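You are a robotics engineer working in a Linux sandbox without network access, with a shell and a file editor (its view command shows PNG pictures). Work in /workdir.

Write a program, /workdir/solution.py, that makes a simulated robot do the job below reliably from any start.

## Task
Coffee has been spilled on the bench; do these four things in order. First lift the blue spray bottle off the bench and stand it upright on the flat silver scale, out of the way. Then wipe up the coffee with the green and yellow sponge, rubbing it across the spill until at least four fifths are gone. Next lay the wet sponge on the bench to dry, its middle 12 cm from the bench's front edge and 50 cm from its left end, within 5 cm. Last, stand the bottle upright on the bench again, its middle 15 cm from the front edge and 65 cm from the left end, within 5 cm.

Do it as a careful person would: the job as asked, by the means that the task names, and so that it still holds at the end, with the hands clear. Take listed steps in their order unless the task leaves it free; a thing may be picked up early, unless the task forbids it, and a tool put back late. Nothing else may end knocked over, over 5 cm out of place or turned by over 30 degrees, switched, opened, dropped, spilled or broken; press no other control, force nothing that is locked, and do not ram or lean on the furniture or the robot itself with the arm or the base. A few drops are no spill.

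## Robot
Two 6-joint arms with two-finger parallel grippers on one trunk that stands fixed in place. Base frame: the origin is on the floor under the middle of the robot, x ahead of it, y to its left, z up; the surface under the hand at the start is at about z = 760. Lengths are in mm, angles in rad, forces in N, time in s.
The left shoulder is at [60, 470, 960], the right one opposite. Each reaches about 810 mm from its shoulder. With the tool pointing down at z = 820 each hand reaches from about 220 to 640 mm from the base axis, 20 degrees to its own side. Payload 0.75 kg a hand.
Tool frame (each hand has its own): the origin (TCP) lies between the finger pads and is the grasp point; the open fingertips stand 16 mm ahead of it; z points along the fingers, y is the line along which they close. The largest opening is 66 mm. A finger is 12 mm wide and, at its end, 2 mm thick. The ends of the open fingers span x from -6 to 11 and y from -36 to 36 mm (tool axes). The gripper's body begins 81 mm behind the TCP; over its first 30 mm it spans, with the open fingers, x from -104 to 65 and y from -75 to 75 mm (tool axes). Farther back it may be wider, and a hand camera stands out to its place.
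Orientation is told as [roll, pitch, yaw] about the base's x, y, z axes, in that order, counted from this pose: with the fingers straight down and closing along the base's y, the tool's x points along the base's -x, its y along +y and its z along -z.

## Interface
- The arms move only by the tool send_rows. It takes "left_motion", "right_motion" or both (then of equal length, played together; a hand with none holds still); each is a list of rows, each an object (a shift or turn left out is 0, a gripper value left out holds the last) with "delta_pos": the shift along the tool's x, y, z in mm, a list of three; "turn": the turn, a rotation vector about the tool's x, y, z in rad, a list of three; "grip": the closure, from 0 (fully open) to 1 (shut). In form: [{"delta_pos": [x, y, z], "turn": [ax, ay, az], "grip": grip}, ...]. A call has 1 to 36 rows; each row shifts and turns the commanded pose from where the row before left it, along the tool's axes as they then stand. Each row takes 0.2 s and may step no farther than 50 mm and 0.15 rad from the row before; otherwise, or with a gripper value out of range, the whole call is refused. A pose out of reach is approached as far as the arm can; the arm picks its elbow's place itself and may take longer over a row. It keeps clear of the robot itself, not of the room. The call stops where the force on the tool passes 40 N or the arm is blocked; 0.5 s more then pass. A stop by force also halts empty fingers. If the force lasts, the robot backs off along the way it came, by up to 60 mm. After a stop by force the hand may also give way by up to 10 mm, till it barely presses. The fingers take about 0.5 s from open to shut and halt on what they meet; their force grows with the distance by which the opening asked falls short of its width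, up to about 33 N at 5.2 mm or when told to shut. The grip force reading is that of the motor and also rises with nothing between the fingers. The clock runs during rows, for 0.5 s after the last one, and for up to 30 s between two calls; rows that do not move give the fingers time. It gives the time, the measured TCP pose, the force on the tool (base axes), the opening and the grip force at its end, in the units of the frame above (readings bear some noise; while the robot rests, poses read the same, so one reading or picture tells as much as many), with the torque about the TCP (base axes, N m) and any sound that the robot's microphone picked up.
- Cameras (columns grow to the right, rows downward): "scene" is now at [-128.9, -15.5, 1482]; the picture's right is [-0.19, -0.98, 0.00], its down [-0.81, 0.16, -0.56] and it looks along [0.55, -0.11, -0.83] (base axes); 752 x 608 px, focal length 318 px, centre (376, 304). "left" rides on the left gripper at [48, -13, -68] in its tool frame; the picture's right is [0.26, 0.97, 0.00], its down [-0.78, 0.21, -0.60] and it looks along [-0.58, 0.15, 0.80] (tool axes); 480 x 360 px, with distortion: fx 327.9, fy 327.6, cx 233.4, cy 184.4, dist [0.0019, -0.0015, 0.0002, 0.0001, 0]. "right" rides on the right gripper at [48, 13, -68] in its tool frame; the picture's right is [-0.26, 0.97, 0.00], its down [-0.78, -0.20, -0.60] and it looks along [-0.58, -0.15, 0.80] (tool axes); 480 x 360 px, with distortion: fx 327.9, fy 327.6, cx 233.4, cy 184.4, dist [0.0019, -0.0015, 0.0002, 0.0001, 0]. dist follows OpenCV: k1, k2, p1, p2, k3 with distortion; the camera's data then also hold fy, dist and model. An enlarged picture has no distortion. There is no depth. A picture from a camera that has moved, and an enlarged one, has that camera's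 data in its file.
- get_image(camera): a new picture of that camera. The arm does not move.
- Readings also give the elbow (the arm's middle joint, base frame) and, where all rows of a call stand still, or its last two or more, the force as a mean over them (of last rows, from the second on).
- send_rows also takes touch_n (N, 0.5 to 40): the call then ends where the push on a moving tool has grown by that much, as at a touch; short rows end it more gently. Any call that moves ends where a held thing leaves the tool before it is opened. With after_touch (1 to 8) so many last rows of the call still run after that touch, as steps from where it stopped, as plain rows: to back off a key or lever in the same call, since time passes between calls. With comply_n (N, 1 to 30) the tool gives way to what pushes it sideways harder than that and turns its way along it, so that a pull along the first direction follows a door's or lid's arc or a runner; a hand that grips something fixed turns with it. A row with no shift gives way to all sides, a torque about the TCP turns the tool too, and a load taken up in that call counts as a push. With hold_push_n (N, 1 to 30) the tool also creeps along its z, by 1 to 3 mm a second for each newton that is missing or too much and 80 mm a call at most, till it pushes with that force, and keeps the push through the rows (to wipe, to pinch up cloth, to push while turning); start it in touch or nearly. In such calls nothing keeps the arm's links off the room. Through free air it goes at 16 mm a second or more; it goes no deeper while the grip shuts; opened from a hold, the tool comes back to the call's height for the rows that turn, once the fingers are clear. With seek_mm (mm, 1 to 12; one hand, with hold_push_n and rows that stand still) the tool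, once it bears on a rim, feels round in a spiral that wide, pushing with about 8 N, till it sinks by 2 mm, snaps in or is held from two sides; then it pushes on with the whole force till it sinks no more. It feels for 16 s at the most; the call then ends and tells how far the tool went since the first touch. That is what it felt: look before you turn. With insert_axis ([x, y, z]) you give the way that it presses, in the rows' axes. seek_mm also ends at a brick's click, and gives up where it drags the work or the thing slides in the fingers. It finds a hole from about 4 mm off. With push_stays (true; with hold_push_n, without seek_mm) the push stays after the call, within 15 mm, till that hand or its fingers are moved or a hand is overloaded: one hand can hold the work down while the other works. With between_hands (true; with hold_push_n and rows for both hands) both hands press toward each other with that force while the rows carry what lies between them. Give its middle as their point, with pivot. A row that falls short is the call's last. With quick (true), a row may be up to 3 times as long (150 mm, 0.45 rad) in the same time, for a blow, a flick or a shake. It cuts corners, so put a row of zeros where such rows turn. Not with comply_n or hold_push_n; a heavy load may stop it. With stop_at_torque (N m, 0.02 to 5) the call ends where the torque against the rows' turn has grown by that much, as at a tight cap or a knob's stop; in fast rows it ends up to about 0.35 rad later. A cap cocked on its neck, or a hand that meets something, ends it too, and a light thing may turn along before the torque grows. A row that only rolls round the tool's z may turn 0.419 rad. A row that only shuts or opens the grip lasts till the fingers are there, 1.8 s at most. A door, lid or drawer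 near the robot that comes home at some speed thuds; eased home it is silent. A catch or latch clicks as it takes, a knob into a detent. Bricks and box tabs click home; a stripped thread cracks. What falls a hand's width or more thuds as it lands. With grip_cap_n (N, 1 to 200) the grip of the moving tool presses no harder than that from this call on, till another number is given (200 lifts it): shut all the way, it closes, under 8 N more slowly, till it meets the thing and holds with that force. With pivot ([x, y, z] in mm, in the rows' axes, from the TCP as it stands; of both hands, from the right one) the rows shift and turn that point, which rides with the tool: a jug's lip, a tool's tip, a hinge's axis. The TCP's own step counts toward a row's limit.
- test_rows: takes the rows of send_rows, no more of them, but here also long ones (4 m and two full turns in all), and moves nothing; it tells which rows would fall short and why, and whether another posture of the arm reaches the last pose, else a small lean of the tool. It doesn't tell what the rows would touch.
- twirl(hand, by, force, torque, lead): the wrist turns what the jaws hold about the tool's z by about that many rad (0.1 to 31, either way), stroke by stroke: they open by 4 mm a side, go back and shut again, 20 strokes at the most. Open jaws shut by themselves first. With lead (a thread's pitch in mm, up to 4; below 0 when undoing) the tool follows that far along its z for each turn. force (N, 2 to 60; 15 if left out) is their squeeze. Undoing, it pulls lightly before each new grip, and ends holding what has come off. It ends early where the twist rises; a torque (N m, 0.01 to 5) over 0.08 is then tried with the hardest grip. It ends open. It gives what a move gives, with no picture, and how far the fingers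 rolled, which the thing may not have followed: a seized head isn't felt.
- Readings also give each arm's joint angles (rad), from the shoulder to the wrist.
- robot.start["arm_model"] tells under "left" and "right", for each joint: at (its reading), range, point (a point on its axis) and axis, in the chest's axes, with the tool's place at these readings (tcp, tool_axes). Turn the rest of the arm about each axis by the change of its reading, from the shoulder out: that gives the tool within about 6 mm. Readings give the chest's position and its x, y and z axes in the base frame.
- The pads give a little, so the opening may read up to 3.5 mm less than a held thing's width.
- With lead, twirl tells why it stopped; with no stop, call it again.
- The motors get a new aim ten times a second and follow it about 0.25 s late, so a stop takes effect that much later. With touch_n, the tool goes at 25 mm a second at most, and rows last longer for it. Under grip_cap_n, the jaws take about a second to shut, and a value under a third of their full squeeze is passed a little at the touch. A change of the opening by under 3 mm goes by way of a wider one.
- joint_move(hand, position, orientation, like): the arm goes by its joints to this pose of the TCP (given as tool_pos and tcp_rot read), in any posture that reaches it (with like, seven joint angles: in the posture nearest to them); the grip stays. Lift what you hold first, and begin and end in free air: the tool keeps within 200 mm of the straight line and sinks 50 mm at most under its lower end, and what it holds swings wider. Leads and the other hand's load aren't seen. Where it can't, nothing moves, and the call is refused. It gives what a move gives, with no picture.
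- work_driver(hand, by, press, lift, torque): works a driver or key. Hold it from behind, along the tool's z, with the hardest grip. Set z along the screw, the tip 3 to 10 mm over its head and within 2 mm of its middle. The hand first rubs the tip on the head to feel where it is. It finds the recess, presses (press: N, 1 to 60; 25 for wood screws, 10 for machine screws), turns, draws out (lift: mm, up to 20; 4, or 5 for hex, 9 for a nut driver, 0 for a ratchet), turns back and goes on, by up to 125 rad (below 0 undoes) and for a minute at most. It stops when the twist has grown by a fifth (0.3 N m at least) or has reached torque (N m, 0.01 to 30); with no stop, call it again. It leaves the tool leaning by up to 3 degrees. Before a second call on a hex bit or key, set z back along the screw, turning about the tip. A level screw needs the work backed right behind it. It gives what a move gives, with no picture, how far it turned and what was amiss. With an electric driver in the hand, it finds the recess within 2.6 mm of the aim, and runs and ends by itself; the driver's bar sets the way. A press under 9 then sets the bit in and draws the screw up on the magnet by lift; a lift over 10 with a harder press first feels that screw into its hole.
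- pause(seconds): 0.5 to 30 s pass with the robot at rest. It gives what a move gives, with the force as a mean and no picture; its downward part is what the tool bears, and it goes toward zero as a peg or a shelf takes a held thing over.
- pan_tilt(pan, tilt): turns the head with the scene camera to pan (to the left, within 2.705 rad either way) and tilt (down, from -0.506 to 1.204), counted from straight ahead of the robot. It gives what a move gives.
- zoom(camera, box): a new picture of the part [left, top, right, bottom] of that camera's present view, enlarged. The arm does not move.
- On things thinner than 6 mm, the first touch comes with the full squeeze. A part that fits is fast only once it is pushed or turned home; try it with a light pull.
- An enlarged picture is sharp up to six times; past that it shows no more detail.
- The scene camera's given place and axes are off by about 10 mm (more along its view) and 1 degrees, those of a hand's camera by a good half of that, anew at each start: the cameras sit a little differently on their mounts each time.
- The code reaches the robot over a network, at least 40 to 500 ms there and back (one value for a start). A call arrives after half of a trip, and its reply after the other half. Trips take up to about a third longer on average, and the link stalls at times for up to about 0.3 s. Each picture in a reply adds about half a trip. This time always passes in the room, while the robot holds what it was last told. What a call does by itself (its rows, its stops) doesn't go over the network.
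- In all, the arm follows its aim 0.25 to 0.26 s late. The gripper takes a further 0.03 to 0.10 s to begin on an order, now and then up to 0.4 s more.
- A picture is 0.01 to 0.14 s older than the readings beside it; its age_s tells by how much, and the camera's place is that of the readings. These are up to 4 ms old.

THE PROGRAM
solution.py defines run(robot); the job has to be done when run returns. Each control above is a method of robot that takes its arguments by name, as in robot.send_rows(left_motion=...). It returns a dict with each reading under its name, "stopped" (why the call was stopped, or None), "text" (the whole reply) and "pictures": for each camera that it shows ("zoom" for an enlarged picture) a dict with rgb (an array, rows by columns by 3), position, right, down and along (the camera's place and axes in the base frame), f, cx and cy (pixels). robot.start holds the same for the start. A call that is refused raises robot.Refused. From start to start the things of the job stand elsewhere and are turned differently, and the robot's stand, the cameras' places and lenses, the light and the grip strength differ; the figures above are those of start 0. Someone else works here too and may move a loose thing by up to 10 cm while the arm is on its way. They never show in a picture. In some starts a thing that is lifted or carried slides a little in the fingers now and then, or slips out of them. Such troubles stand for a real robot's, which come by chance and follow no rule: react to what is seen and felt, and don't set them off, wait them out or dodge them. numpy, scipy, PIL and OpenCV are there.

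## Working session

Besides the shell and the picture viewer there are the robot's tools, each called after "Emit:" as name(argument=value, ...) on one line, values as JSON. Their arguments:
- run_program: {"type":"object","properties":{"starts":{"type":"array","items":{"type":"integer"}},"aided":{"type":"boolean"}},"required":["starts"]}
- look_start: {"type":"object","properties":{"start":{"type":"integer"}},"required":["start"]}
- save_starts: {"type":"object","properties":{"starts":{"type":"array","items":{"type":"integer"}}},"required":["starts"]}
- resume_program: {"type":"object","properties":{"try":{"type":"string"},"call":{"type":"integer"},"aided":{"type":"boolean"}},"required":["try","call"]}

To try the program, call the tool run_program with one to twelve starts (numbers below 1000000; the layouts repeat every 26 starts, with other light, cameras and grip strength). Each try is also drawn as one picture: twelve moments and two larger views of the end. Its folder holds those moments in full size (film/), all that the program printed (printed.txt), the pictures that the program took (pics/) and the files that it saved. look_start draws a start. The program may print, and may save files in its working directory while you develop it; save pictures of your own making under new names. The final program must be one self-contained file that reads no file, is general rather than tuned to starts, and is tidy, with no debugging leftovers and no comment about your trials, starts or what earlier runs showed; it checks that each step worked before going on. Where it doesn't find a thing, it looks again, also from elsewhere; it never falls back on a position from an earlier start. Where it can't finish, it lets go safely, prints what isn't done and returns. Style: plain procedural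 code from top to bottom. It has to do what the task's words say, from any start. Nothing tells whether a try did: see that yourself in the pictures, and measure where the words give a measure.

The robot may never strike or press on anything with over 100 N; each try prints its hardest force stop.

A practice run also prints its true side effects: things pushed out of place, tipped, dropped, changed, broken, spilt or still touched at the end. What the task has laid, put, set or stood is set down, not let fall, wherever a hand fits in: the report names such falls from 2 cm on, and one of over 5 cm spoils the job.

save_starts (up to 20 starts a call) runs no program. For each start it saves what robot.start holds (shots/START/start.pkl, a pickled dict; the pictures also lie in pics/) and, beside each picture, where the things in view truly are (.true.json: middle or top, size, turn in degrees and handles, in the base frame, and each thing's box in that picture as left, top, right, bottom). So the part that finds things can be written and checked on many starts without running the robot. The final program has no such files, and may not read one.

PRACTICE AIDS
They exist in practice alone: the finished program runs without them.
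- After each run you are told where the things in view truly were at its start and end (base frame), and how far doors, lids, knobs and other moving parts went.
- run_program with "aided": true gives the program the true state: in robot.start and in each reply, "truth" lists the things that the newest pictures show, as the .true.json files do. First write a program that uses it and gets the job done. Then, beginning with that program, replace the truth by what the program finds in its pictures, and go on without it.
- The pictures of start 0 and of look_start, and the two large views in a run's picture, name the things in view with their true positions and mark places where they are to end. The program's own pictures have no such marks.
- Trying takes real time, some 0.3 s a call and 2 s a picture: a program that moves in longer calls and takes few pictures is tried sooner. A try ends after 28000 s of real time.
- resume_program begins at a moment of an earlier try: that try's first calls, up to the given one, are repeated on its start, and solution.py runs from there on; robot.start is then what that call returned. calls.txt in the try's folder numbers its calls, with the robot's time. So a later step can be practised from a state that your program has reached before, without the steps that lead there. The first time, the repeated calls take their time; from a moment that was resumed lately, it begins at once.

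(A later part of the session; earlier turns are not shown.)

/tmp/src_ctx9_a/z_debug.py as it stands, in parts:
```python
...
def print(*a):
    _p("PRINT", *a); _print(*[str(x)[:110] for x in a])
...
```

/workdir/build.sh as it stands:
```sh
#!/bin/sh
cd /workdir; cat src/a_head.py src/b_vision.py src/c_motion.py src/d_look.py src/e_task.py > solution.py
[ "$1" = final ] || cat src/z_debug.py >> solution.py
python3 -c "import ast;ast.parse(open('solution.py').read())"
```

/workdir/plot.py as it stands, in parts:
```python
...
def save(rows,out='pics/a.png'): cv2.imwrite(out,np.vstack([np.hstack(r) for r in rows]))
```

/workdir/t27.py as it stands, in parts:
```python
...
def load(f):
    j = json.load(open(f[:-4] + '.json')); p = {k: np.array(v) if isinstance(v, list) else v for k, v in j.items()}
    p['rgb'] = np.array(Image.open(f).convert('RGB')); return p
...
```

Emit:
run_program(starts=[46,47,63,49,52,54,55,56,57,58,59,60], aided=true)

```text
start 46: the program ran to its end; ended at 31 s after 19 calls; force stops 0; side effects: sponge was laid on the spill, not wiped over it; picture: runs/043_start46/film.png
truly, at the start (base frame, mm): glass cleaner bottle middle [412.0, -25.0, 872.0], turned 83.0 degrees; flat digital scale pan top [378.0, -200.0, 778.0], turned -90.0 degrees; bench sponge middle [403.0, 132.0, 776.0]; bench front top [410.0, -350.0, 760.0], turned -90.0 degrees; glass cleaner bottle trigger middle [408.0, -56.0, 940.0], turned to -0.0 degrees (shut 0.0, open 20.0); flat digital scale middle [360.0, -200.0, 769.0], turned -90.0 degrees; flat digital scale tare button middle [274.0, -255.0, 779.0], slid to -0.0 (shut 0.0, open 2.0); pen middle [525.0, 100.0, 765.0], turned -94.0 degrees; black hex nut middle [520.0, -83.0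, 767.0], turned -70.0 degrees; undersize washer middle [519.0, -122.0, 765.0], turned -90.0 degrees; thin hex bolt middle [516.0, -42.0, 768.0], turned -12.0 degrees; blue goods tray middle [540.0, -80.0, 771.0], turned -90.0 degrees; large washer middle [560.0, -120.0, 765.0], turned -90.0 degrees; long hex bolt middle [560.0, -40.0, 769.0], turned 10.0 degrees; measure key middle [625.0, 127.0, 804.0], slid to -0.0 (shut 0.0, open 4.0); ink pad middle [528.0, 310.0, 767.0], turned -90.0 degrees
truly, at the end (base frame, mm): glass cleaner bottle middle [412.0, -25.0, 872.0], turned 83.0 degrees; flat digital scale pan top [378.0, -200.0, 778.0], turned -90.0 degrees; bench sponge middle [403.0, 132.0, 776.0]; bench front top [410.0, -350.0, 760.0], turned -90.0 degrees; blue dust cloth middle [350.0, 489.0, 764.0], its own corners [[234.0, 593.0, 764.0], [245.0, 376.0, 763.0], [463.0, 387.0, 767.0], [453.0, 602.0, 765.0]], 100% lying open; flat digital scale tare button middle [274.0, -255.0, 779.0], slid to -0.0 (shut 0.0, open 2.0); old yellow lot card middle [528.0, 520.0, 760.0], its own corners [[493.0, 585.0, 760.0], [487.0, 459.0, 760.0], [563.0, 455.0, 760.0], [569.0, 581.0, 760.0]], 100% lying open; ink pad middle [528.0, 310.0, 767.0], turned -90.0 degrees; red reject tray middle [594.0, -412.0, 774.0], turned -90.0 degrees; flat digital scale middle [360.0, -200.0, 769.0], turned -90.0 degrees; white lot card middle [620.0, 480.0, 760.0], turned -86.0 degrees; green pass tray middle [594.0, -335.0, 774.0], turned -90.0 degrees; ink pad lid middle [602.0, 310.0, 765.0], turned to 182.0 degrees (shut 0.0, open 182.0)
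truly, parts that move: glass cleaner bottle trigger turns from 0 (shut) to 20 (open) degrees: -0 at the start, -0 to -0 on the way, -0 at the end; flat digital scale tare button slides from 0 (shut) to 2 (open) mm: -0 at the start, -0 to -0 on the way, -0 at the end; measure key slides from 0 (shut) to 4 (open) mm: -0 at the start, -0 to -0 on the way, -0 at the end; add to lot key slides from 0 (shut) to 4 (open) mm: -0 at the start, -0 to -0 on the way, -0 at the end; ink pad lid turns from 0 (shut) to 182 (open) degrees: 182 at the start, 182 to 182 on the way, 182 at the end

start 47: the program ran to its end; ended at 26 s after 18 calls; force stops 0; side effects: sponge was laid on the spill, not wiped over it; picture: runs/043_start47/film.png
truly, at the start (base frame, mm): glass cleaner bottle middle [410.0, 6.0, 872.0], turned 76.0 degrees; flat digital scale pan top [378.0, -200.0, 778.0], turned -90.0 degrees; bench sponge middle [403.0, 188.0, 776.0]; bench front top [410.0, -350.0, 760.0], turned -90.0 degrees; glass cleaner bottle trigger middle [402.0, -24.0, 940.0], turned to -0.0 degrees (shut 0.0, open 20.0); flat digital scale middle [360.0, -200.0, 769.0], turned -90.0 degrees; flat digital scale tare button middle [274.0, -255.0, 779.0], slid to -0.0 (shut 0.0, open 2.0); pen middle [525.0, 100.0, 765.0], turned -94.0 degrees; ink pad middle [528.0, 310.0, 767.0], turned -90.0 degrees; thin hex bolt middle [516.0, -42.0, 768.0], turned -12.0 degrees; measure key middle [625.0, 127.0, 804.0], slid to -0.0 (shut 0.0, open 4.0); count key middle [625.0, 181.0, 804.0], slid to -0.0 (shut 0.0, open 4.0); add to lot key middle [625.0, 73.0, 804.0], slid to -0.0 (shut 0.0, open 4.0); long hex bolt middle [560.0, -40.0, 769.0], turned 10.0 degrees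; black hex nut middle [520.0, -83.0, 767.0], turned -70.0 degrees; undersize washer middle [519.0, -122.0, 765.0], turned -90.0 degrees
truly, at the end (base frame, mm): glass cleaner bottle middle [410.0, 6.0, 872.0], turned 76.0 degrees; flat digital scale pan top [378.0, -200.0, 778.0], turned -90.0 degrees; bench sponge middle [403.0, 188.0, 776.0]; bench front top [410.0, -350.0, 760.0], turned -90.0 degrees; blue dust cloth middle [350.0, 489.0, 764.0], its own corners [[234.0, 593.0, 764.0], [245.0, 376.0, 763.0], [463.0, 387.0, 767.0], [453.0, 602.0, 765.0]], 100% lying open; flat digital scale tare button middle [274.0, -255.0, 779.0], slid to -0.0 (shut 0.0, open 2.0); old yellow lot card middle [528.0, 520.0, 760.0], its own corners [[493.0, 585.0, 760.0], [487.0, 459.0, 760.0], [563.0, 455.0, 760.0], [569.0, 581.0, 760.0]], 100% lying open; ink pad middle [528.0, 310.0, 767.0], turned -90.0 degrees; red reject tray middle [594.0, -412.0, 774.0], turned -90.0 degrees; flat digital scale middle [360.0, -200.0, 769.0], turned -90.0 degrees; white lot card middle [620.0, 480.0, 760.0], turned -86.0 degrees; green pass tray middle [594.0, -335.0, 774.0], turned -90.0 degrees; ink pad lid middle [602.0, 310.0, 765.0], turned to 182.0 degrees (shut 0.0, open 182.0)
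truly, parts that move: glass cleaner bottle trigger turns from 0 (shut) to 20 (open) degrees: -0 at the start, -0 to -0 on the way, -0 at the end; flat digital scale tare button slides from 0 (shut) to 2 (open) mm: -0 at the start, -0 to -0 on the way, -0 at the end; measure key slides from 0 (shut) to 4 (open) mm: -0 at the start, -0 to -0 on the way, -0 at the end; count key slides from 0 (shut) to 4 (open) mm: -0 at the start, -0 to -0 on the way, -0 at the end; add to lot key slides from 0 (shut) to 4 (open) mm: -0 at the start, -0 to -0 on the way, -0 at the end; ink pad lid turns from 0 (shut) to 182 (open) degrees: 182 at the start, 182 to 182 on the way, 182 at the end

start 63: the program ran to its end; ended at 20 s after 17 calls; force stops 0; side effects: sponge was laid on the spill, not wiped over it; picture: runs/043_start63/film.png
truly, at the start (base frame, mm): glass cleaner bottle middle [425.0, -11.0, 872.0], turned -72.0 degrees; flat digital scale pan top [378.0, -200.0, 778.0], turned -90.0 degrees; bench sponge middle [410.0, 218.0, 776.0]; bench front top [410.0, -350.0, 760.0], turned -90.0 degrees; glass cleaner bottle trigger middle [416.0, 18.0, 940.0], turned to -0.0 degrees (shut 0.0, open 20.0); flat digital scale middle [360.0, -200.0, 769.0], turned -90.0 degrees; flat digital scale tare button middle [274.0, -255.0, 779.0], slid to -0.0 (shut 0.0, open 2.0); undersize washer middle [519.0, -122.0, 765.0], turned -90.0 degrees; black hex nut middle [520.0, -83.0, 767.0], turned -70.0 degrees; thin hex bolt middle [516.0, -42.0, 768.0], turned -12.0 degrees; blue goods tray middle [540.0, -80.0, 771.0], turned -90.0 degrees; pen middle [525.0, 100.0, 765.0], turned -94.0 degrees; ink pad middle [528.0, 310.0, 767.0], turned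 -90.0 degrees; large washer middle [560.0, -120.0, 765.0], turned -90.0 degrees; count key middle [625.0, 181.0, 804.0], slid to -0.0 (shut 0.0, open 4.0); long hex bolt middle [560.0, -40.0, 769.0], turned 10.0 degrees
truly, at the end (base frame, mm): glass cleaner bottle middle [425.0, -11.0, 872.0], turned -72.0 degrees; flat digital scale pan top [378.0, -200.0, 778.0], turned -90.0 degrees; bench sponge middle [410.0, 218.0, 776.0]; bench front top [410.0, -350.0, 760.0], turned -90.0 degrees; blue dust cloth middle [350.0, 489.0, 764.0], its own corners [[234.0, 593.0, 764.0], [245.0, 376.0, 763.0], [463.0, 387.0, 767.0], [453.0, 602.0, 765.0]], 100% lying open; flat digital scale tare button middle [274.0, -255.0, 779.0], slid to -0.0 (shut 0.0, open 2.0); old yellow lot card middle [528.0, 520.0, 760.0], its own corners [[493.0, 585.0, 760.0], [487.0, 458.0, 760.0], [563.0, 454.0, 760.0], [569.0, 581.0, 760.0]], 100% lying open; ink pad middle [528.0, 310.0, 767.0], turned -90.0 degrees; red reject tray middle [594.0, -412.0, 774.0], turned -90.0 degrees; flat digital scale middle [360.0, -200.0, 769.0], turned -90.0 degrees; white lot card middle [620.0, 480.0, 760.0], turned -86.0 degrees; green pass tray middle [594.0, -335.0, 774.0], turned -90.0 degrees; ink pad lid middle [602.0, 310.0, 765.0], turned to 182.0 degrees (shut 0.0, open 182.0)
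truly, parts that move: glass cleaner bottle trigger turns from 0 (shut) to 20 (open) degrees: -0 at the start, -0 to -0 on the way, -0 at the end; flat digital scale tare button slides from 0 (shut) to 2 (open) mm: -0 at the start, -0 to -0 on the way, -0 at the end; count key slides from 0 (shut) to 4 (open) mm: -0 at the start, -0 to -0 on the way, -0 at the end; ink pad lid turns from 0 (shut) to 182 (open) degrees: 182 at the start, 182 to 182 on the way, 182 at the end

start 49: the program ran to its end; ended at 29 s after 17 calls; force stops 0; side effects: sponge was laid on the spill, not wiped over it; picture: runs/043_start49/film.png
truly, at the start (base frame, mm): glass cleaner bottle middle [430.0, -7.0, 872.0], turned -58.0 degrees; flat digital scale pan top [378.0, -200.0, 778.0], turned -90.0 degrees; bench sponge middle [383.0, 290.0, 776.0]; bench front top [410.0, -350.0, 760.0], turned -90.0 degrees; glass cleaner bottle trigger middle [413.0, 19.0, 940.0], turned to -0.0 degrees (shut 0.0, open 20.0); flat digital scale middle [360.0, -200.0, 769.0], turned -90.0 degrees; flat digital scale tare button middle [274.0, -255.0, 779.0], slid to -0.0 (shut 0.0, open 2.0); undersize washer middle [519.0, -122.0, 765.0], turned -90.0 degrees; black hex nut middle [520.0, -83.0, 767.0], turned -70.0 degrees; thin hex bolt middle [516.0, -42.0, 768.0], turned -12.0 degrees; blue goods tray middle [540.0, -80.0, 771.0], turned -90.0 degrees; ink pad middle [528.0, 310.0, 767.0], turned -90.0 degrees; large washer middle [560.0, -120.0, 765.0], turned -90.0 degrees; long hex bolt middle [560.0, -40.0, 769.0], turned 10.0 degrees; pen middle [525.0, 100.0, 765.0], turned -94.0 degrees; count key middle [625.0, 181.0, 804.0], slid to -0.0 (shut 0.0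, open 4.0)
truly, at the end (base frame, mm): glass cleaner bottle middle [430.0, -7.0, 872.0], turned -58.0 degrees; flat digital scale pan top [378.0, -200.0, 778.0], turned -90.0 degrees; bench sponge middle [383.0, 290.0, 776.0]; bench front top [410.0, -350.0, 760.0], turned -90.0 degrees; blue dust cloth middle [350.0, 489.0, 764.0], its own corners [[234.0, 593.0, 764.0], [245.0, 376.0, 763.0], [463.0, 387.0, 767.0], [453.0, 602.0, 765.0]], 100% lying open; flat digital scale tare button middle [274.0, -255.0, 779.0], slid to -0.0 (shut 0.0, open 2.0); old yellow lot card middle [528.0, 520.0, 760.0], its own corners [[493.0, 585.0, 760.0], [487.0, 459.0, 760.0], [563.0, 455.0, 760.0], [569.0, 581.0, 760.0]], 100% lying open; ink pad middle [528.0, 310.0, 767.0], turned -90.0 degrees; red reject tray middle [594.0, -412.0, 774.0], turned -90.0 degrees; flat digital scale middle [360.0, -200.0, 769.0], turned -90.0 degrees; white lot card middle [620.0, 480.0, 760.0], turned -86.0 degrees; ink pad lid middle [602.0, 310.0, 765.0], turned to 182.0 degrees (shut 0.0, open 182.0); green pass tray middle [594.0, -335.0, 774.0], turned -90.0 degrees
truly, parts that move: glass cleaner bottle trigger turns from 0 (shut) to 20 (open) degrees: -0 at the start, -0 to -0 on the way, -0 at the end; flat digital scale tare button slides from 0 (shut) to 2 (open) mm: -0 at the start, -0 to -0 on the way, -0 at the end; count key slides from 0 (shut) to 4 (open) mm: -0 at the start, -0 to -0 on the way, -0 at the end; ink pad lid turns from 0 (shut) to 182 (open) degrees: 182 at the start, 182 to 182 on the way, 182 at the end

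start 52: the program ran to its end; ended at 24 s after 17 calls; force stops 0; side effects: sponge was laid on the spill, not wiped over it; picture: runs/043_start52/film.png
truly, at the start (base frame, mm): glass cleaner bottle middle [436.0, -102.0, 872.0], turned 76.0 degrees; flat digital scale pan top [378.0, -300.0, 778.0], turned -90.0 degrees; bench sponge middle [333.0, 193.0, 776.0]; bench front top [410.0, -450.0, 760.0], turned -90.0 degrees; glass cleaner bottle trigger middle [428.0, -132.0, 940.0], turned to -0.0 degrees (shut 0.0, open 20.0); flat digital scale middle [360.0, -300.0, 769.0], turned -90.0 degrees; pen middle [525.0, 0.0, 765.0], turned -94.0 degrees; ink pad middle [528.0, 210.0, 767.0], turned -90.0 degrees; flat digital scale tare button middle [274.0, -355.0, 779.0], slid to -0.0 (shut 0.0, open 2.0); count key middle [625.0, 81.0, 804.0], slid to -0.0 (shut 0.0, open 4.0); measure key middle [625.0, 27.0, 804.0], slid to -0.0 (shut 0.0, open 4.0); undersize washer middle [519.0, -222.0, 765.0], turned -90.0 degrees; black hex nut middle [520.0, -183.0, 767.0], turned -70.0 degrees; ink pad lid middle [602.0, 210.0, 765.0], turned to 182.0 degrees (shut 0.0, open 182.0); add to lot key middle [625.0, -27.0, 804.0], slid to -0.0 (shut 0.0, open 4.0); blue dust cloth middle [350.0, 389.0, 764.0], its own corners [[234.0, 493.0, 764.0], [245.0, 276.0, 763.0], [463.0, 287.0, 767.0], [453.0, 502.0, 765.0]], 100% lying open
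truly, at the end (base frame, mm): glass cleaner bottle middle [436.0, -102.0, 872.0], turned 76.0 degrees; flat digital scale pan top [378.0, -300.0, 778.0], turned -90.0 degrees; bench sponge middle [333.0, 193.0, 776.0]; bench front top [410.0, -450.0, 760.0], turned -90.0 degrees; blue dust cloth middle [350.0, 389.0, 764.0], its own corners [[234.0, 493.0, 764.0], [245.0, 276.0, 763.0], [463.0, 287.0, 767.0], [453.0, 502.0, 765.0]], 100% lying open; flat digital scale tare button middle [274.0, -355.0, 779.0], slid to -0.0 (shut 0.0, open 2.0); flat digital scale middle [360.0, -300.0, 769.0], turned -90.0 degrees; old yellow lot card middle [528.0, 420.0, 760.0], its own corners [[493.0, 485.0, 760.0], [487.0, 358.0, 760.0], [563.0, 354.0, 760.0], [569.0, 481.0, 760.0]], 100% lying open; glass cleaner bottle trigger middle [428.0, -132.0, 940.0], turned to -0.0 degrees (shut 0.0, open 20.0); red reject tray middle [594.0, -512.0, 774.0], turned -90.0 degrees; green pass tray middle [594.0, -435.0, 774.0], turned -90.0 degrees; white lot card middle [620.0, 380.0, 760.0], turned -86.0 degrees; ink pad middle [528.0, 210.0, 767.0], turned -90.0 degrees
truly, parts that move: glass cleaner bottle trigger turns from 0 (shut) to 20 (open) degrees: -0 at the start, -0 to -0 on the way, -0 at the end; flat digital scale tare button slides from 0 (shut) to 2 (open) mm: -0 at the start, -0 to -0 on the way, -0 at the end; count key slides from 0 (shut) to 4 (open) mm: -0 at the start, -0 to -0 on the way, -0 at the end; measure key slides from 0 (shut) to 4 (open) mm: -0 at the start, -0 to -0 on the way, -0 at the end; ink pad lid turns from 0 (shut) to 182 (open) degrees: 182 at the start, 182 to 182 on the way, 182 at the end; add to lot key slides from 0 (shut) to 4 (open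) mm: -0 at the start, -0 to -0 on the way, -0 at the end; clear lot key slides from 0 (shut) to 4 (open) mm: -0 at the start, -0 to -0 on the way, -0 at the end

start 54: the program ran to its end; ended at 24 s after 18 calls; force stops 0; side effects: sponge was laid on the spill, not wiped over it; picture: runs/043_start54/film.png
truly, at the start (base frame, mm): glass cleaner bottle middle [440.0, 117.0, 872.0], turned -71.0 degrees; flat digital scale pan top [378.0, -100.0, 778.0], turned -90.0 degrees; bench sponge middle [348.0, 229.0, 776.0]; bench front top [410.0, -250.0, 760.0], turned -90.0 degrees; glass cleaner bottle trigger middle [430.0, 146.0, 940.0], turned to -0.0 degrees (shut 0.0, open 20.0); flat digital scale middle [360.0, -100.0, 769.0], turned -90.0 degrees; flat digital scale tare button middle [274.0, -155.0, 779.0], slid to -0.0 (shut 0.0, open 2.0); black hex nut middle [520.0, 17.0, 767.0], turned -70.0 degrees; undersize washer middle [519.0, -22.0, 765.0], turned -90.0 degrees; thin hex bolt middle [516.0, 58.0, 768.0], turned -12.0 degrees; blue goods tray middle [540.0, 20.0, 771.0], turned -90.0 degrees; large washer middle [560.0, -20.0, 765.0], turned -90.0 degrees; long hex bolt middle [560.0, 60.0, 769.0], turned 10.0 degrees; ink pad middle [528.0, 410.0, 767.0], turned -90.0 degrees; blue dust cloth middle [350.0, 589.0, 764.0], its own corners [[234.0, 693.0, 764.0], [245.0, 476.0, 763.0], [463.0, 487.0, 767.0], [453.0, 702.0, 765.0]], 100% lying open; clear lot key middle [625.0, 119.0, 804.0], slid to -0.0 (shut 0.0, open 4.0)
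truly, at the end (base frame, mm): glass cleaner bottle middle [440.0, 117.0, 872.0], turned -71.0 degrees; flat digital scale pan top [378.0, -100.0, 778.0], turned -90.0 degrees; bench sponge middle [348.0, 229.0, 776.0]; bench front top [410.0, -250.0, 760.0], turned -90.0 degrees; blue dust cloth middle [350.0, 589.0, 764.0], its own corners [[234.0, 693.0, 764.0], [245.0, 476.0, 763.0], [463.0, 487.0, 767.0], [453.0, 702.0, 765.0]], 100% lying open; glass cleaner bottle trigger middle [430.0, 146.0, 940.0], turned to -0.0 degrees (shut 0.0, open 20.0); ink pad middle [528.0, 410.0, 767.0], turned -90.0 degrees; old yellow lot card middle [528.0, 620.0, 760.0], its own corners [[493.0, 685.0, 760.0], [487.0, 559.0, 760.0], [563.0, 555.0, 760.0], [569.0, 681.0, 760.0]], 100% lying open; ink pad lid middle [602.0, 410.0, 765.0], turned to 182.0 degrees (shut 0.0, open 182.0); count key middle [625.0, 281.0, 804.0], slid to -0.0 (shut 0.0, open 4.0); pen middle [525.0, 200.0, 765.0], turned -94.0 degrees
truly, parts that move: glass cleaner bottle trigger turns from 0 (shut) to 20 (open) degrees: -0 at the start, -0 to -0 on the way, -0 at the end; flat digital scale tare button slides from 0 (shut) to 2 (open) mm: -0 at the start, -0 to -0 on the way, -0 at the end; clear lot key slides from 0 (shut) to 4 (open) mm: -0 at the start, -0 to -0 on the way, -0 at the end; ink pad lid turns from 0 (shut) to 182 (open) degrees: 182 at the start, 182 to 182 on the way, 182 at the end; count key slides from 0 (shut) to 4 (open) mm: -0 at the start, -0 to -0 on the way, -0 at the end

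start 55: the program ran to its end; ended at 27 s after 16 calls; force stops 0; side effects: sponge was laid on the spill, not wiped over it; picture: runs/043_start55/film.png
truly, at the start (base frame, mm): glass cleaner bottle middle [403.0, 18.0, 872.0], turned -83.0 degrees; flat digital scale pan top [378.0, -200.0, 778.0], turned -90.0 degrees; bench sponge middle [374.0, 219.0, 776.0]; bench front top [410.0, -350.0, 760.0], turned -90.0 degrees; glass cleaner bottle trigger middle [399.0, 49.0, 940.0], turned to -0.0 degrees (shut 0.0, open 20.0); flat digital scale middle [360.0, -200.0, 769.0], turned -90.0 degrees; flat digital scale tare button middle [274.0, -255.0, 779.0], slid to -0.0 (shut 0.0, open 2.0); undersize washer middle [519.0, -122.0, 765.0], turned -90.0 degrees; black hex nut middle [520.0, -83.0, 767.0], turned -70.0 degrees; blue goods tray middle [540.0, -80.0, 771.0], turned -90.0 degrees; ink pad middle [528.0, 310.0, 767.0], turned -90.0 degrees; large washer middle [560.0, -120.0, 765.0], turned -90.0 degrees; long hex bolt middle [560.0, -40.0, 769.0], turned 10.0 degrees; pen middle [525.0, 100.0, 765.0], turned -94.0 degrees; count key middle [625.0, 181.0, 804.0], slid to -0.0 (shut 0.0, open 4.0); measure key middle [625.0, 127.0, 804.0], slid to -0.0 (shut 0.0, open 4.0)
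truly, at the end (base frame, mm): glass cleaner bottle middle [403.0, 18.0, 872.0], turned -83.0 degrees; flat digital scale pan top [378.0, -200.0, 778.0], turned -90.0 degrees; bench sponge middle [374.0, 219.0, 776.0]; bench front top [410.0, -350.0, 760.0], turned -90.0 degrees; blue dust cloth middle [350.0, 489.0, 764.0], its own corners [[234.0, 593.0, 764.0], [245.0, 376.0, 763.0], [463.0, 387.0, 767.0], [453.0, 602.0, 765.0]], 100% lying open; flat digital scale tare button middle [274.0, -255.0, 779.0], slid to -0.0 (shut 0.0, open 2.0); old yellow lot card middle [528.0, 520.0, 760.0], its own corners [[493.0, 585.0, 760.0], [487.0, 458.0, 760.0], [563.0, 454.0, 760.0], [569.0, 581.0, 760.0]], 100% lying open; ink pad middle [528.0, 310.0, 767.0], turned -90.0 degrees; red reject tray middle [594.0, -412.0, 774.0], turned -90.0 degrees; flat digital scale middle [360.0, -200.0, 769.0], turned -90.0 degrees; glass cleaner bottle trigger middle [399.0, 49.0, 940.0], turned to -0.0 degrees (shut 0.0, open 20.0); white lot card middle [620.0, 480.0, 760.0], turned -86.0 degrees; ink pad lid middle [602.0, 310.0, 765.0], turned to 182.0 degrees (shut 0.0, open 182.0); green pass tray middle [594.0, -335.0, 774.0], turned -90.0 degrees
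truly, parts that move: glass cleaner bottle trigger turns from 0 (shut) to 20 (open) degrees: -0 at the start, -0 to -0 on the way, -0 at the end; flat digital scale tare button slides from 0 (shut) to 2 (open) mm: -0 at the start, -0 to -0 on the way, -0 at the end; count key slides from 0 (shut) to 4 (open) mm: -0 at the start, -0 to -0 on the way, -0 at the end; measure key slides from 0 (shut) to 4 (open) mm: -0 at the start, -0 to -0 on the way, -0 at the end; clear lot key slides from 0 (shut) to 4 (open) mm: -0 at the start, -0 to -0 on the way, -0 at the end; ink pad lid turns from 0 (shut) to 182 (open) degrees: 182 at the start, 182 to 182 on the way, 182 at the end

start 56: the program ran to its end; ended at 27 s after 18 calls; force stops 0; side effects: sponge was laid on the spill, not wiped over it; picture: runs/043_start56/film.png
truly, at the start (base frame, mm): glass cleaner bottle middle [424.0, -16.0, 872.0], turned -170.0 degrees; flat digital scale pan top [378.0, -200.0, 778.0], turned -90.0 degrees; bench sponge middle [409.0, 288.0, 776.0]; bench front top [410.0, -350.0, 760.0], turned -90.0 degrees; glass cleaner bottle trigger middle [455.0, -10.0, 940.0], turned to -0.0 degrees (shut 0.0, open 20.0); flat digital scale middle [360.0, -200.0, 769.0], turned -90.0 degrees; flat digital scale tare button middle [274.0, -255.0, 779.0], slid to -0.0 (shut 0.0, open 2.0); black hex nut middle [520.0, -83.0, 767.0], turned -70.0 degrees; thin hex bolt middle [516.0, -42.0, 768.0], turned -12.0 degrees; undersize washer middle [519.0, -122.0, 765.0], turned -90.0 degrees; blue goods tray middle [540.0, -80.0, 771.0], turned -90.0 degrees; long hex bolt middle [560.0, -40.0, 769.0], turned 10.0 degrees; large washer middle [560.0, -120.0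, 765.0], turned -90.0 degrees; pen middle [525.0, 100.0, 765.0], turned -94.0 degrees; clear lot key middle [625.0, 19.0, 804.0], slid to -0.0 (shut 0.0, open 4.0); grey console cable middle [635.0, -134.0, 765.0]
truly, at the end (base frame, mm): glass cleaner bottle middle [424.0, -16.0, 872.0], turned -170.0 degrees; flat digital scale pan top [378.0, -200.0, 778.0], turned -90.0 degrees; bench sponge middle [409.0, 288.0, 776.0]; bench front top [410.0, -350.0, 760.0], turned -90.0 degrees; blue dust cloth middle [350.0, 489.0, 764.0], its own corners [[234.0, 593.0, 764.0], [245.0, 376.0, 763.0], [463.0, 387.0, 767.0], [453.0, 602.0, 765.0]], 100% lying open; flat digital scale tare button middle [274.0, -255.0, 779.0], slid to -0.0 (shut 0.0, open 2.0); old yellow lot card middle [528.0, 520.0, 760.0], its own corners [[493.0, 585.0, 760.0], [487.0, 459.0, 760.0], [563.0, 455.0, 760.0], [569.0, 581.0, 760.0]], 100% lying open; ink pad middle [528.0, 310.0, 767.0], turned -90.0 degrees; red reject tray middle [594.0, -412.0, 774.0], turned -90.0 degrees; flat digital scale middle [360.0, -200.0, 769.0], turned -90.0 degrees; white lot card middle [620.0, 480.0, 760.0], turned -86.0 degrees; ink pad lid middle [602.0, 310.0, 765.0], turned to 182.0 degrees (shut 0.0, open 182.0); green pass tray middle [594.0, -335.0, 774.0], turned -90.0 degrees
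truly, parts that move: glass cleaner bottle trigger turns from 0 (shut) to 20 (open) degrees: -0 at the start, -0 to -0 on the way, -0 at the end; flat digital scale tare button slides from 0 (shut) to 2 (open) mm: -0 at the start, -0 to -0 on the way, -0 at the end; clear lot key slides from 0 (shut) to 4 (open) mm: -0 at the start, -0 to -0 on the way, -0 at the end; ink pad lid turns from 0 (shut) to 182 (open) degrees: 182 at the start, 182 to 182 on the way, 182 at the end

start 57: the program ran to its end; ended at 27 s after 17 calls; force stops 0; side effects: sponge was laid on the spill, not wiped over it; picture: runs/043_start57/film.png
truly, at the start (base frame, mm): glass cleaner bottle middle [420.0, -1.0, 872.0], turned -56.0 degrees; flat digital scale pan top [378.0, -200.0, 778.0], turned -90.0 degrees; bench sponge middle [384.0, 271.0, 776.0]; bench front top [410.0, -350.0, 760.0], turned -90.0 degrees; glass cleaner bottle trigger middle [403.0, 25.0, 940.0], turned to -0.0 degrees (shut 0.0, open 20.0); flat digital scale middle [360.0, -200.0, 769.0], turned -90.0 degrees; flat digital scale tare button middle [274.0, -255.0, 779.0], slid to -0.0 (shut 0.0, open 2.0); pen middle [525.0, 100.0, 765.0], turned -94.0 degrees; ink pad middle [528.0, 310.0, 767.0], turned -90.0 degrees; count key middle [625.0, 181.0, 804.0], slid to -0.0 (shut 0.0, open 4.0); measure key middle [625.0, 127.0, 804.0], slid to -0.0 (shut 0.0, open 4.0); add to lot key middle [625.0, 73.0, 804.0], slid to -0.0 (shut 0.0, open 4.0); main switch middle [675.0, 184.0, 832.0], turned to 22.0 degrees (shut -22.0, open 22.0); ink pad lid middle [602.0, 310.0, 765.0], turned to 182.0 degrees (shut 0.0, open 182.0); back light switch middle [675.0, 138.0, 832.0],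 turned to 22.0 degrees (shut -22.0, open 22.0); black hex nut middle [520.0, -83.0, 767.0], turned -70.0 degrees
truly, at the end (base frame, mm): glass cleaner bottle middle [420.0, -1.0, 872.0], turned -56.0 degrees; flat digital scale pan top [378.0, -200.0, 778.0], turned -90.0 degrees; bench sponge middle [384.0, 271.0, 776.0]; bench front top [410.0, -350.0, 760.0], turned -90.0 degrees; blue dust cloth middle [350.0, 489.0, 764.0], its own corners [[234.0, 593.0, 764.0], [245.0, 376.0, 763.0], [463.0, 387.0, 767.0], [453.0, 602.0, 765.0]], 100% lying open; flat digital scale tare button middle [274.0, -255.0, 779.0], slid to -0.0 (shut 0.0, open 2.0); old yellow lot card middle [528.0, 520.0, 760.0], its own corners [[493.0, 585.0, 760.0], [487.0, 459.0, 760.0], [563.0, 455.0, 760.0], [569.0, 581.0, 760.0]], 100% lying open; ink pad middle [528.0, 310.0, 767.0], turned -90.0 degrees; red reject tray middle [594.0, -412.0, 774.0], turned -90.0 degrees; flat digital scale middle [360.0, -200.0, 769.0], turned -90.0 degrees; green pass tray middle [594.0, -335.0, 774.0], turned -90.0 degrees; white lot card middle [620.0, 480.0, 760.0], turned -86.0 degrees; ink pad lid middle [602.0, 310.0, 765.0], turned to 182.0 degrees (shut 0.0, open 182.0)
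truly, parts that move: glass cleaner bottle trigger turns from 0 (shut) to 20 (open) degrees: -0 at the start, -0 to -0 on the way, -0 at the end; flat digital scale tare button slides from 0 (shut) to 2 (open) mm: -0 at the start, -0 to -0 on the way, -0 at the end; count key slides from 0 (shut) to 4 (open) mm: -0 at the start, -0 to -0 on the way, -0 at the end; measure key slides from 0 (shut) to 4 (open) mm: -0 at the start, -0 to -0 on the way, -0 at the end; add to lot key slides from 0 (shut) to 4 (open) mm: -0 at the start, -0 to -0 on the way, -0 at the end; main switch turns from -22 (shut) to 22 (open) degrees: 22 at the start, 22 to 22 on the way, 22 at the end; ink pad lid turns from 0 (shut) to 182 (open) degrees: 182 at the start, 182 to 182 on the way, 182 at the end; back light switch turns from -22 (shut) to 22 (open) degrees: 22 at the start, 22 to 22 on the way, 22 at the end

start 58: the program ran to its end; ended at 29 s after 17 calls; force stops 0; side effects: sponge was laid on the spill, not wiped over it; picture: runs/043_start58/film.png
truly, at the start (base frame, mm): glass cleaner bottle middle [416.0, -99.0, 872.0], turned -68.0 degrees; flat digital scale pan top [378.0, -300.0, 778.0], turned -90.0 degrees; bench sponge middle [373.0, 217.0, 776.0]; bench front top [410.0, -450.0, 760.0], turned -90.0 degrees; glass cleaner bottle trigger middle [404.0, -71.0, 940.0], turned to -0.0 degrees (shut 0.0, open 20.0); flat digital scale middle [360.0, -300.0, 769.0], turned -90.0 degrees; flat digital scale tare button middle [274.0, -355.0, 779.0], slid to -0.0 (shut 0.0, open 2.0); undersize washer middle [519.0, -222.0, 765.0], turned -90.0 degrees; pen middle [525.0, 0.0, 765.0], turned -94.0 degrees; black hex nut middle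 [520.0, -183.0, 767.0], turned -70.0 degrees; thin hex bolt middle [516.0, -142.0, 768.0], turned -12.0 degrees; blue goods tray middle [540.0, -180.0, 771.0], turned -90.0 degrees; large washer middle [560.0, -220.0, 765.0], turned -90.0 degrees; ink pad middle [528.0, 210.0, 767.0], turned -90.0 degrees; long hex bolt middle [560.0, -140.0, 769.0], turned 10.0 degrees; measure key middle [625.0, 27.0, 804.0], slid to -0.0 (shut 0.0, open 4.0)
truly, at the end (base frame, mm): glass cleaner bottle middle [416.0, -99.0, 872.0], turned -68.0 degrees; flat digital scale pan top [378.0, -300.0, 778.0], turned -90.0 degrees; bench sponge middle [373.0, 217.0, 776.0]; bench front top [410.0, -450.0, 760.0], turned -90.0 degrees; blue dust cloth middle [350.0, 389.0, 764.0], its own corners [[234.0, 493.0, 764.0], [245.0, 276.0, 763.0], [463.0, 287.0, 767.0], [453.0, 502.0, 765.0]], 100% lying open; flat digital scale tare button middle [274.0, -355.0, 779.0], slid to -0.0 (shut 0.0, open 2.0); flat digital scale middle [360.0, -300.0, 769.0], turned -90.0 degrees; old yellow lot card middle [528.0, 420.0, 760.0], its own corners [[493.0, 485.0, 760.0], [487.0, 358.0, 760.0], [563.0, 354.0, 760.0], [569.0, 481.0, 760.0]], 100% lying open; red reject tray middle [594.0, -512.0, 774.0], turned -90.0 degrees; green pass tray middle [594.0, -435.0, 774.0], turned -90.0 degrees; white lot card middle [620.0, 380.0, 760.0], turned -86.0 degrees; ink pad middle [528.0, 210.0, 767.0], turned -90.0 degrees
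truly, parts that move: glass cleaner bottle trigger turns from 0 (shut) to 20 (open) degrees: -0 at the start, -0 to -0 on the way, -0 at the end; flat digital scale tare button slides from 0 (shut) to 2 (open) mm: -0 at the start, -0 to -0 on the way, -0 at the end; measure key slides from 0 (shut) to 4 (open) mm: -0 at the start, -0 to -0 on the way, -0 at the end

start 59: the program ran to its end; ended at 26 s after 18 calls; force stops 0; side effects: sponge was laid on the spill, not wiped over it; picture: runs/043_start59/film.png
truly, at the start (base frame, mm): glass cleaner bottle middle [429.0, -122.0, 872.0], turned 9.0 degrees; flat digital scale pan top [378.0, -300.0, 778.0], turned -90.0 degrees; bench sponge middle [369.0, 91.0, 776.0]; bench front top [410.0, -450.0, 760.0], turned -90.0 degrees; glass cleaner bottle trigger middle [398.0, -127.0, 940.0], turned to -0.0 degrees (shut 0.0, open 20.0); flat digital scale middle [360.0, -300.0, 769.0], turned -90.0 degrees; pen middle [525.0, 0.0, 765.0], turned -94.0 degrees; undersize washer middle [519.0, -222.0, 765.0], turned -90.0 degrees; black hex nut middle [520.0, -183.0, 767.0], turned -70.0 degrees; thin hex bolt middle [516.0, -142.0, 768.0], turned -12.0 degrees; blue goods tray middle [540.0, -180.0, 771.0], turned -90.0 degrees; ink pad middle [528.0, 210.0, 767.0], turned -90.0 degrees; large washer middle [560.0, -220.0, 765.0], turned -90.0 degrees; long hex bolt middle [560.0, -140.0, 769.0], turned 10.0 degrees; count key middle [625.0, 81.0, 804.0], slid to -0.0 (shut 0.0, open 4.0); measure key middle [625.0, 27.0, 804.0], slid to -0.0 (shut 0.0, open 4.0)
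truly, at the end (base frame, mm): glass cleaner bottle middle [429.0, -122.0, 872.0], turned 9.0 degrees; flat digital scale pan top [378.0, -300.0, 778.0], turned -90.0 degrees; bench sponge middle [369.0, 91.0, 776.0]; bench front top [410.0, -450.0, 760.0], turned -90.0 degrees; blue dust cloth middle [350.0, 389.0, 764.0], its own corners [[234.0, 493.0, 764.0], [245.0, 276.0, 763.0], [463.0, 287.0, 767.0], [453.0, 502.0, 765.0]], 100% lying open; flat digital scale tare button middle [274.0, -355.0, 779.0], slid to -0.0 (shut 0.0, open 2.0); flat digital scale middle [360.0, -300.0, 769.0], turned -90.0 degrees; old yellow lot card middle [528.0, 420.0, 760.0], its own corners [[493.0, 485.0, 760.0], [487.0, 358.0, 760.0], [563.0, 354.0, 760.0], [569.0, 481.0, 760.0]], 100% lying open; glass cleaner bottle trigger middle [398.0, -127.0, 940.0], turned to -0.0 degrees (shut 0.0, open 20.0); red reject tray middle [594.0, -512.0, 774.0], turned -90.0 degrees; green pass tray middle [594.0, -435.0, 774.0], turned -90.0 degrees; white lot card middle [620.0, 380.0, 760.0], turned -86.0 degrees; ink pad middle [528.0, 210.0, 767.0], turned -90.0 degrees
truly, parts that move: glass cleaner bottle trigger turns from 0 (shut) to 20 (open) degrees: -0 at the start, -0 to -0 on the way, -0 at the end; count key slides from 0 (shut) to 4 (open) mm: -0 at the start, -0 to -0 on the way, -0 at the end; measure key slides from 0 (shut) to 4 (open) mm: -0 at the start, -0 to -0 on the way, -0 at the end; clear lot key slides from 0 (shut) to 4 (open) mm: -0 at the start, -0 to -0 on the way, -0 at the end; flat digital scale tare button slides from 0 (shut) to 2 (open) mm: -0 at the start, -0 to -0 on the way, -0 at the end

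start 60: the program ran to its end; ended at 29 s after 17 calls; force stops 0; side effects: sponge was laid on the spill, not wiped over it; picture: runs/043_start60/film.png
truly, at the start (base frame, mm): glass cleaner bottle middle [417.0, -135.0, 872.0], turned -65.0 degrees; flat digital scale pan top [378.0, -300.0, 778.0], turned -90.0 degrees; bench sponge middle [340.0, 191.0, 776.0]; bench front top [410.0, -450.0, 760.0], turned -90.0 degrees; glass cleaner bottle trigger middle [405.0, -108.0, 940.0], turned to -0.0 degrees (shut 0.0, open 20.0); pen middle [525.0, 0.0, 765.0], turned -94.0 degrees; flat digital scale middle [360.0, -300.0, 769.0], turned -90.0 degrees; ink pad middle [528.0, 210.0, 767.0], turned -90.0 degrees; flat digital scale tare button middle [274.0, -355.0, 779.0], slid to -0.0 (shut 0.0, open 2.0); count key middle [625.0, 81.0, 804.0], slid to -0.0 (shut 0.0, open 4.0); measure key middle [625.0, 27.0, 804.0], slid to -0.0 (shut 0.0, open 4.0); undersize washer middle [519.0, -222.0, 765.0], turned -90.0 degrees; black hex nut middle [520.0, -183.0, 767.0], turned -70.0 degrees; thin hex bolt middle [516.0, -142.0, 768.0], turned -12.0 degrees; add to lot key middle [625.0, -27.0, 804.0], slid to -0.0 (shut 0.0, open 4.0); blue goods tray middle [540.0, -180.0, 771.0], turned -90.0 degrees
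truly, at the end (base frame, mm): glass cleaner bottle middle [417.0, -135.0, 872.0], turned -65.0 degrees; flat digital scale pan top [378.0, -300.0, 778.0], turned -90.0 degrees; bench sponge middle [340.0, 191.0, 776.0]; bench front top [410.0, -450.0, 760.0], turned -90.0 degrees; blue dust cloth middle [350.0, 389.0, 764.0], its own corners [[234.0, 493.0, 764.0], [245.0, 276.0, 763.0], [463.0, 287.0, 767.0], [453.0, 502.0, 765.0]], 100% lying open; flat digital scale tare button middle [274.0, -355.0, 779.0], slid to -0.0 (shut 0.0, open 2.0); flat digital scale middle [360.0, -300.0, 769.0], turned -90.0 degrees; old yellow lot card middle [528.0, 420.0, 760.0], its own corners [[493.0, 485.0, 760.0], [487.0, 358.0, 760.0], [563.0, 354.0, 760.0], [569.0, 481.0, 760.0]], 100% lying open; red reject tray middle [594.0, -512.0, 774.0], turned -90.0 degrees; green pass tray middle [594.0, -435.0, 774.0], turned -90.0 degrees; glass cleaner bottle trigger middle [405.0, -108.0, 940.0], turned to -0.0 degrees (shut 0.0, open 20.0); ink pad middle [528.0, 210.0, 767.0], turned -90.0 degrees; white lot card middle [620.0, 380.0, 760.0], turned -86.0 degrees
truly, parts that move: glass cleaner bottle trigger turns from 0 (shut) to 20 (open) degrees: -0 at the start, -0 to -0 on the way, -0 at the end; flat digital scale tare button slides from 0 (shut) to 2 (open) mm: -0 at the start, -0 to -0 on the way, -0 at the end; count key slides from 0 (shut) to 4 (open) mm: -0 at the start, -0 to -0 on the way, -0 at the end; measure key slides from 0 (shut) to 4 (open) mm: -0 at the start, -0 to -0 on the way, -0 at the end; add to lot key slides from 0 (shut) to 4 (open) mm: -0 at the start, -0 to -0 on the way, -0 at the end; clear lot key slides from 0 (shut) to 4 (open) mm: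 -0 at the start, -0 to -0 on the way, -0 at the end
```

```bash
cd /workdir; ./build.sh final; cat > t50.py <<'EOF'
from t27 import *
D = {int(f.split('start')[1].split('/')[0]): pickle.load(open(f, 'rb')) for f in sorted(glob.glob('runs/043_start*/cal.pkl'))}
if __name__ == '__main__':
    print(list(D))
    d = D[47]
    for v in d: print(v['pose'], v['head'], v['clock'], v['pic']['position'], v['pic']['along'].round(5).tolist(), v['pic']['f'], v['pic']['cx'], v['pic']['cy'], [k for k in v['pic']], v['chest'])
    print(d[0]['truth'][0])
    ims = [v['pic']['rgb'] for v in d]
    Image.fromarray(np.vstack([np.hstack([ims[0], ims[3]]), np.hstack([ims[4], ims[5]])])).save('/tmp/a.png')
EOF
python3 t50.py
```

```text
[46, 47, 49, 52, 54, 55, 56, 57, 58, 59, 60, 63]
(0.6, 0.95) [0.6, 0.948] 15.5 [-139.7   46.1 1484.1] [0.481, 0.3291, -0.8126] 319.0 376.0 304.0 ['position', 'right', 'down', 'along', 'f', 'cx', 'cy', 'age_s', 'rgb'] ([0.1, 0.1, 959.9], [[1.0, 0.0, 0.0], [0.0, 1.0, 0.0], [0.0, 0.0, 1.0]])
(0.6, 0.6) [0.6, 0.6] 17.0 [-123.8   57.  1516.2] [0.6811, 0.466, -0.5648] 319.0 376.0 304.0 ['position', 'right', 'down', 'along', 'f', 'cx', 'cy', 'age_s', 'rgb'] ([0.1, 0.1, 959.9], [[1.0, 0.0, 0.0], [0.0, 1.0, 0.0], [0.0, 0.0, 1.0]])
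(-0.3, 0.6) [-0.3, 0.6] 18.9 [-110.7  -29.8 1516.2] [0.7882, -0.2443, -0.5648] 319.0 376.0 304.0 ['position', 'right', 'down', 'along', 'f', 'cx', 'cy', 'age_s', 'rgb'] ([0.1, 0.1, 959.9], [[1.0, 0.0, 0.0], [0.0, 1.0, 0.0], [0.0, 0.0, 1.0]])
(-0.3, 0.95) [-0.3, 0.949] 20.5 [-129.2  -24.1 1484.1] [0.5563, -0.1725, -0.8129] 319.0 376.0 304.0 ['position', 'right', 'down', 'along', 'f', 'cx', 'cy', 'age_s', 'rgb'] ([0.1, 0.1, 959.9], [[1.0, 0.0, 0.0], [0.0, 1.0, 0.0], [0.0, 0.0, 1.0]])
(0.15, 1.2) [0.15, 1.199] 22.1 [-146.3    9.2 1466.1] [0.3589, 0.0542, -0.9318] 319.0 376.0 304.0 ['position', 'right', 'down', 'along', 'f', 'cx', 'cy', 'age_s', 'rgb'] ([0.1, 0.1, 959.9], [[1.0, 0.0, 0.0], [0.0, 1.0, 0.0], [0.0, 0.0, 1.0]])
(0.15, 0.5) [0.15, 0.499] 23.8 [-104.    15.6 1526.6] [0.8682, 0.1312, -0.4785] 319.0 376.0 304.0 ['position', 'right', 'down', 'along', 'f', 'cx', 'cy', 'age_s', 'rgb'] ([0.1, 0.1, 959.9], [[1.0, 0.0, 0.0], [0.0, 1.0, 0.0], [0.0, 0.0, 1.0]])
(0.15, 0.95) [0.15, 0.948] 25.4 [-126.4   12.2 1484.2] [0.5767, 0.0871, -0.8123] 319.0 376.0 304.0 ['position', 'right', 'down', 'along', 'f', 'cx', 'cy', 'age_s', 'rgb'] ([0.1, 0.1, 959.9], [[1.0, 0.0, 0.0], [0.0, 1.0, 0.0], [0.0, 0.0, 1.0]])
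{'name': 'glass cleaner bottle', 'centre': [410.0, 6.0, 872.0], 'size': [99.0, 52.0, 225.0], 'yaw': 76.0, 'tilt': 0, 'foot_top_z': [760.0, 985.0]}
```

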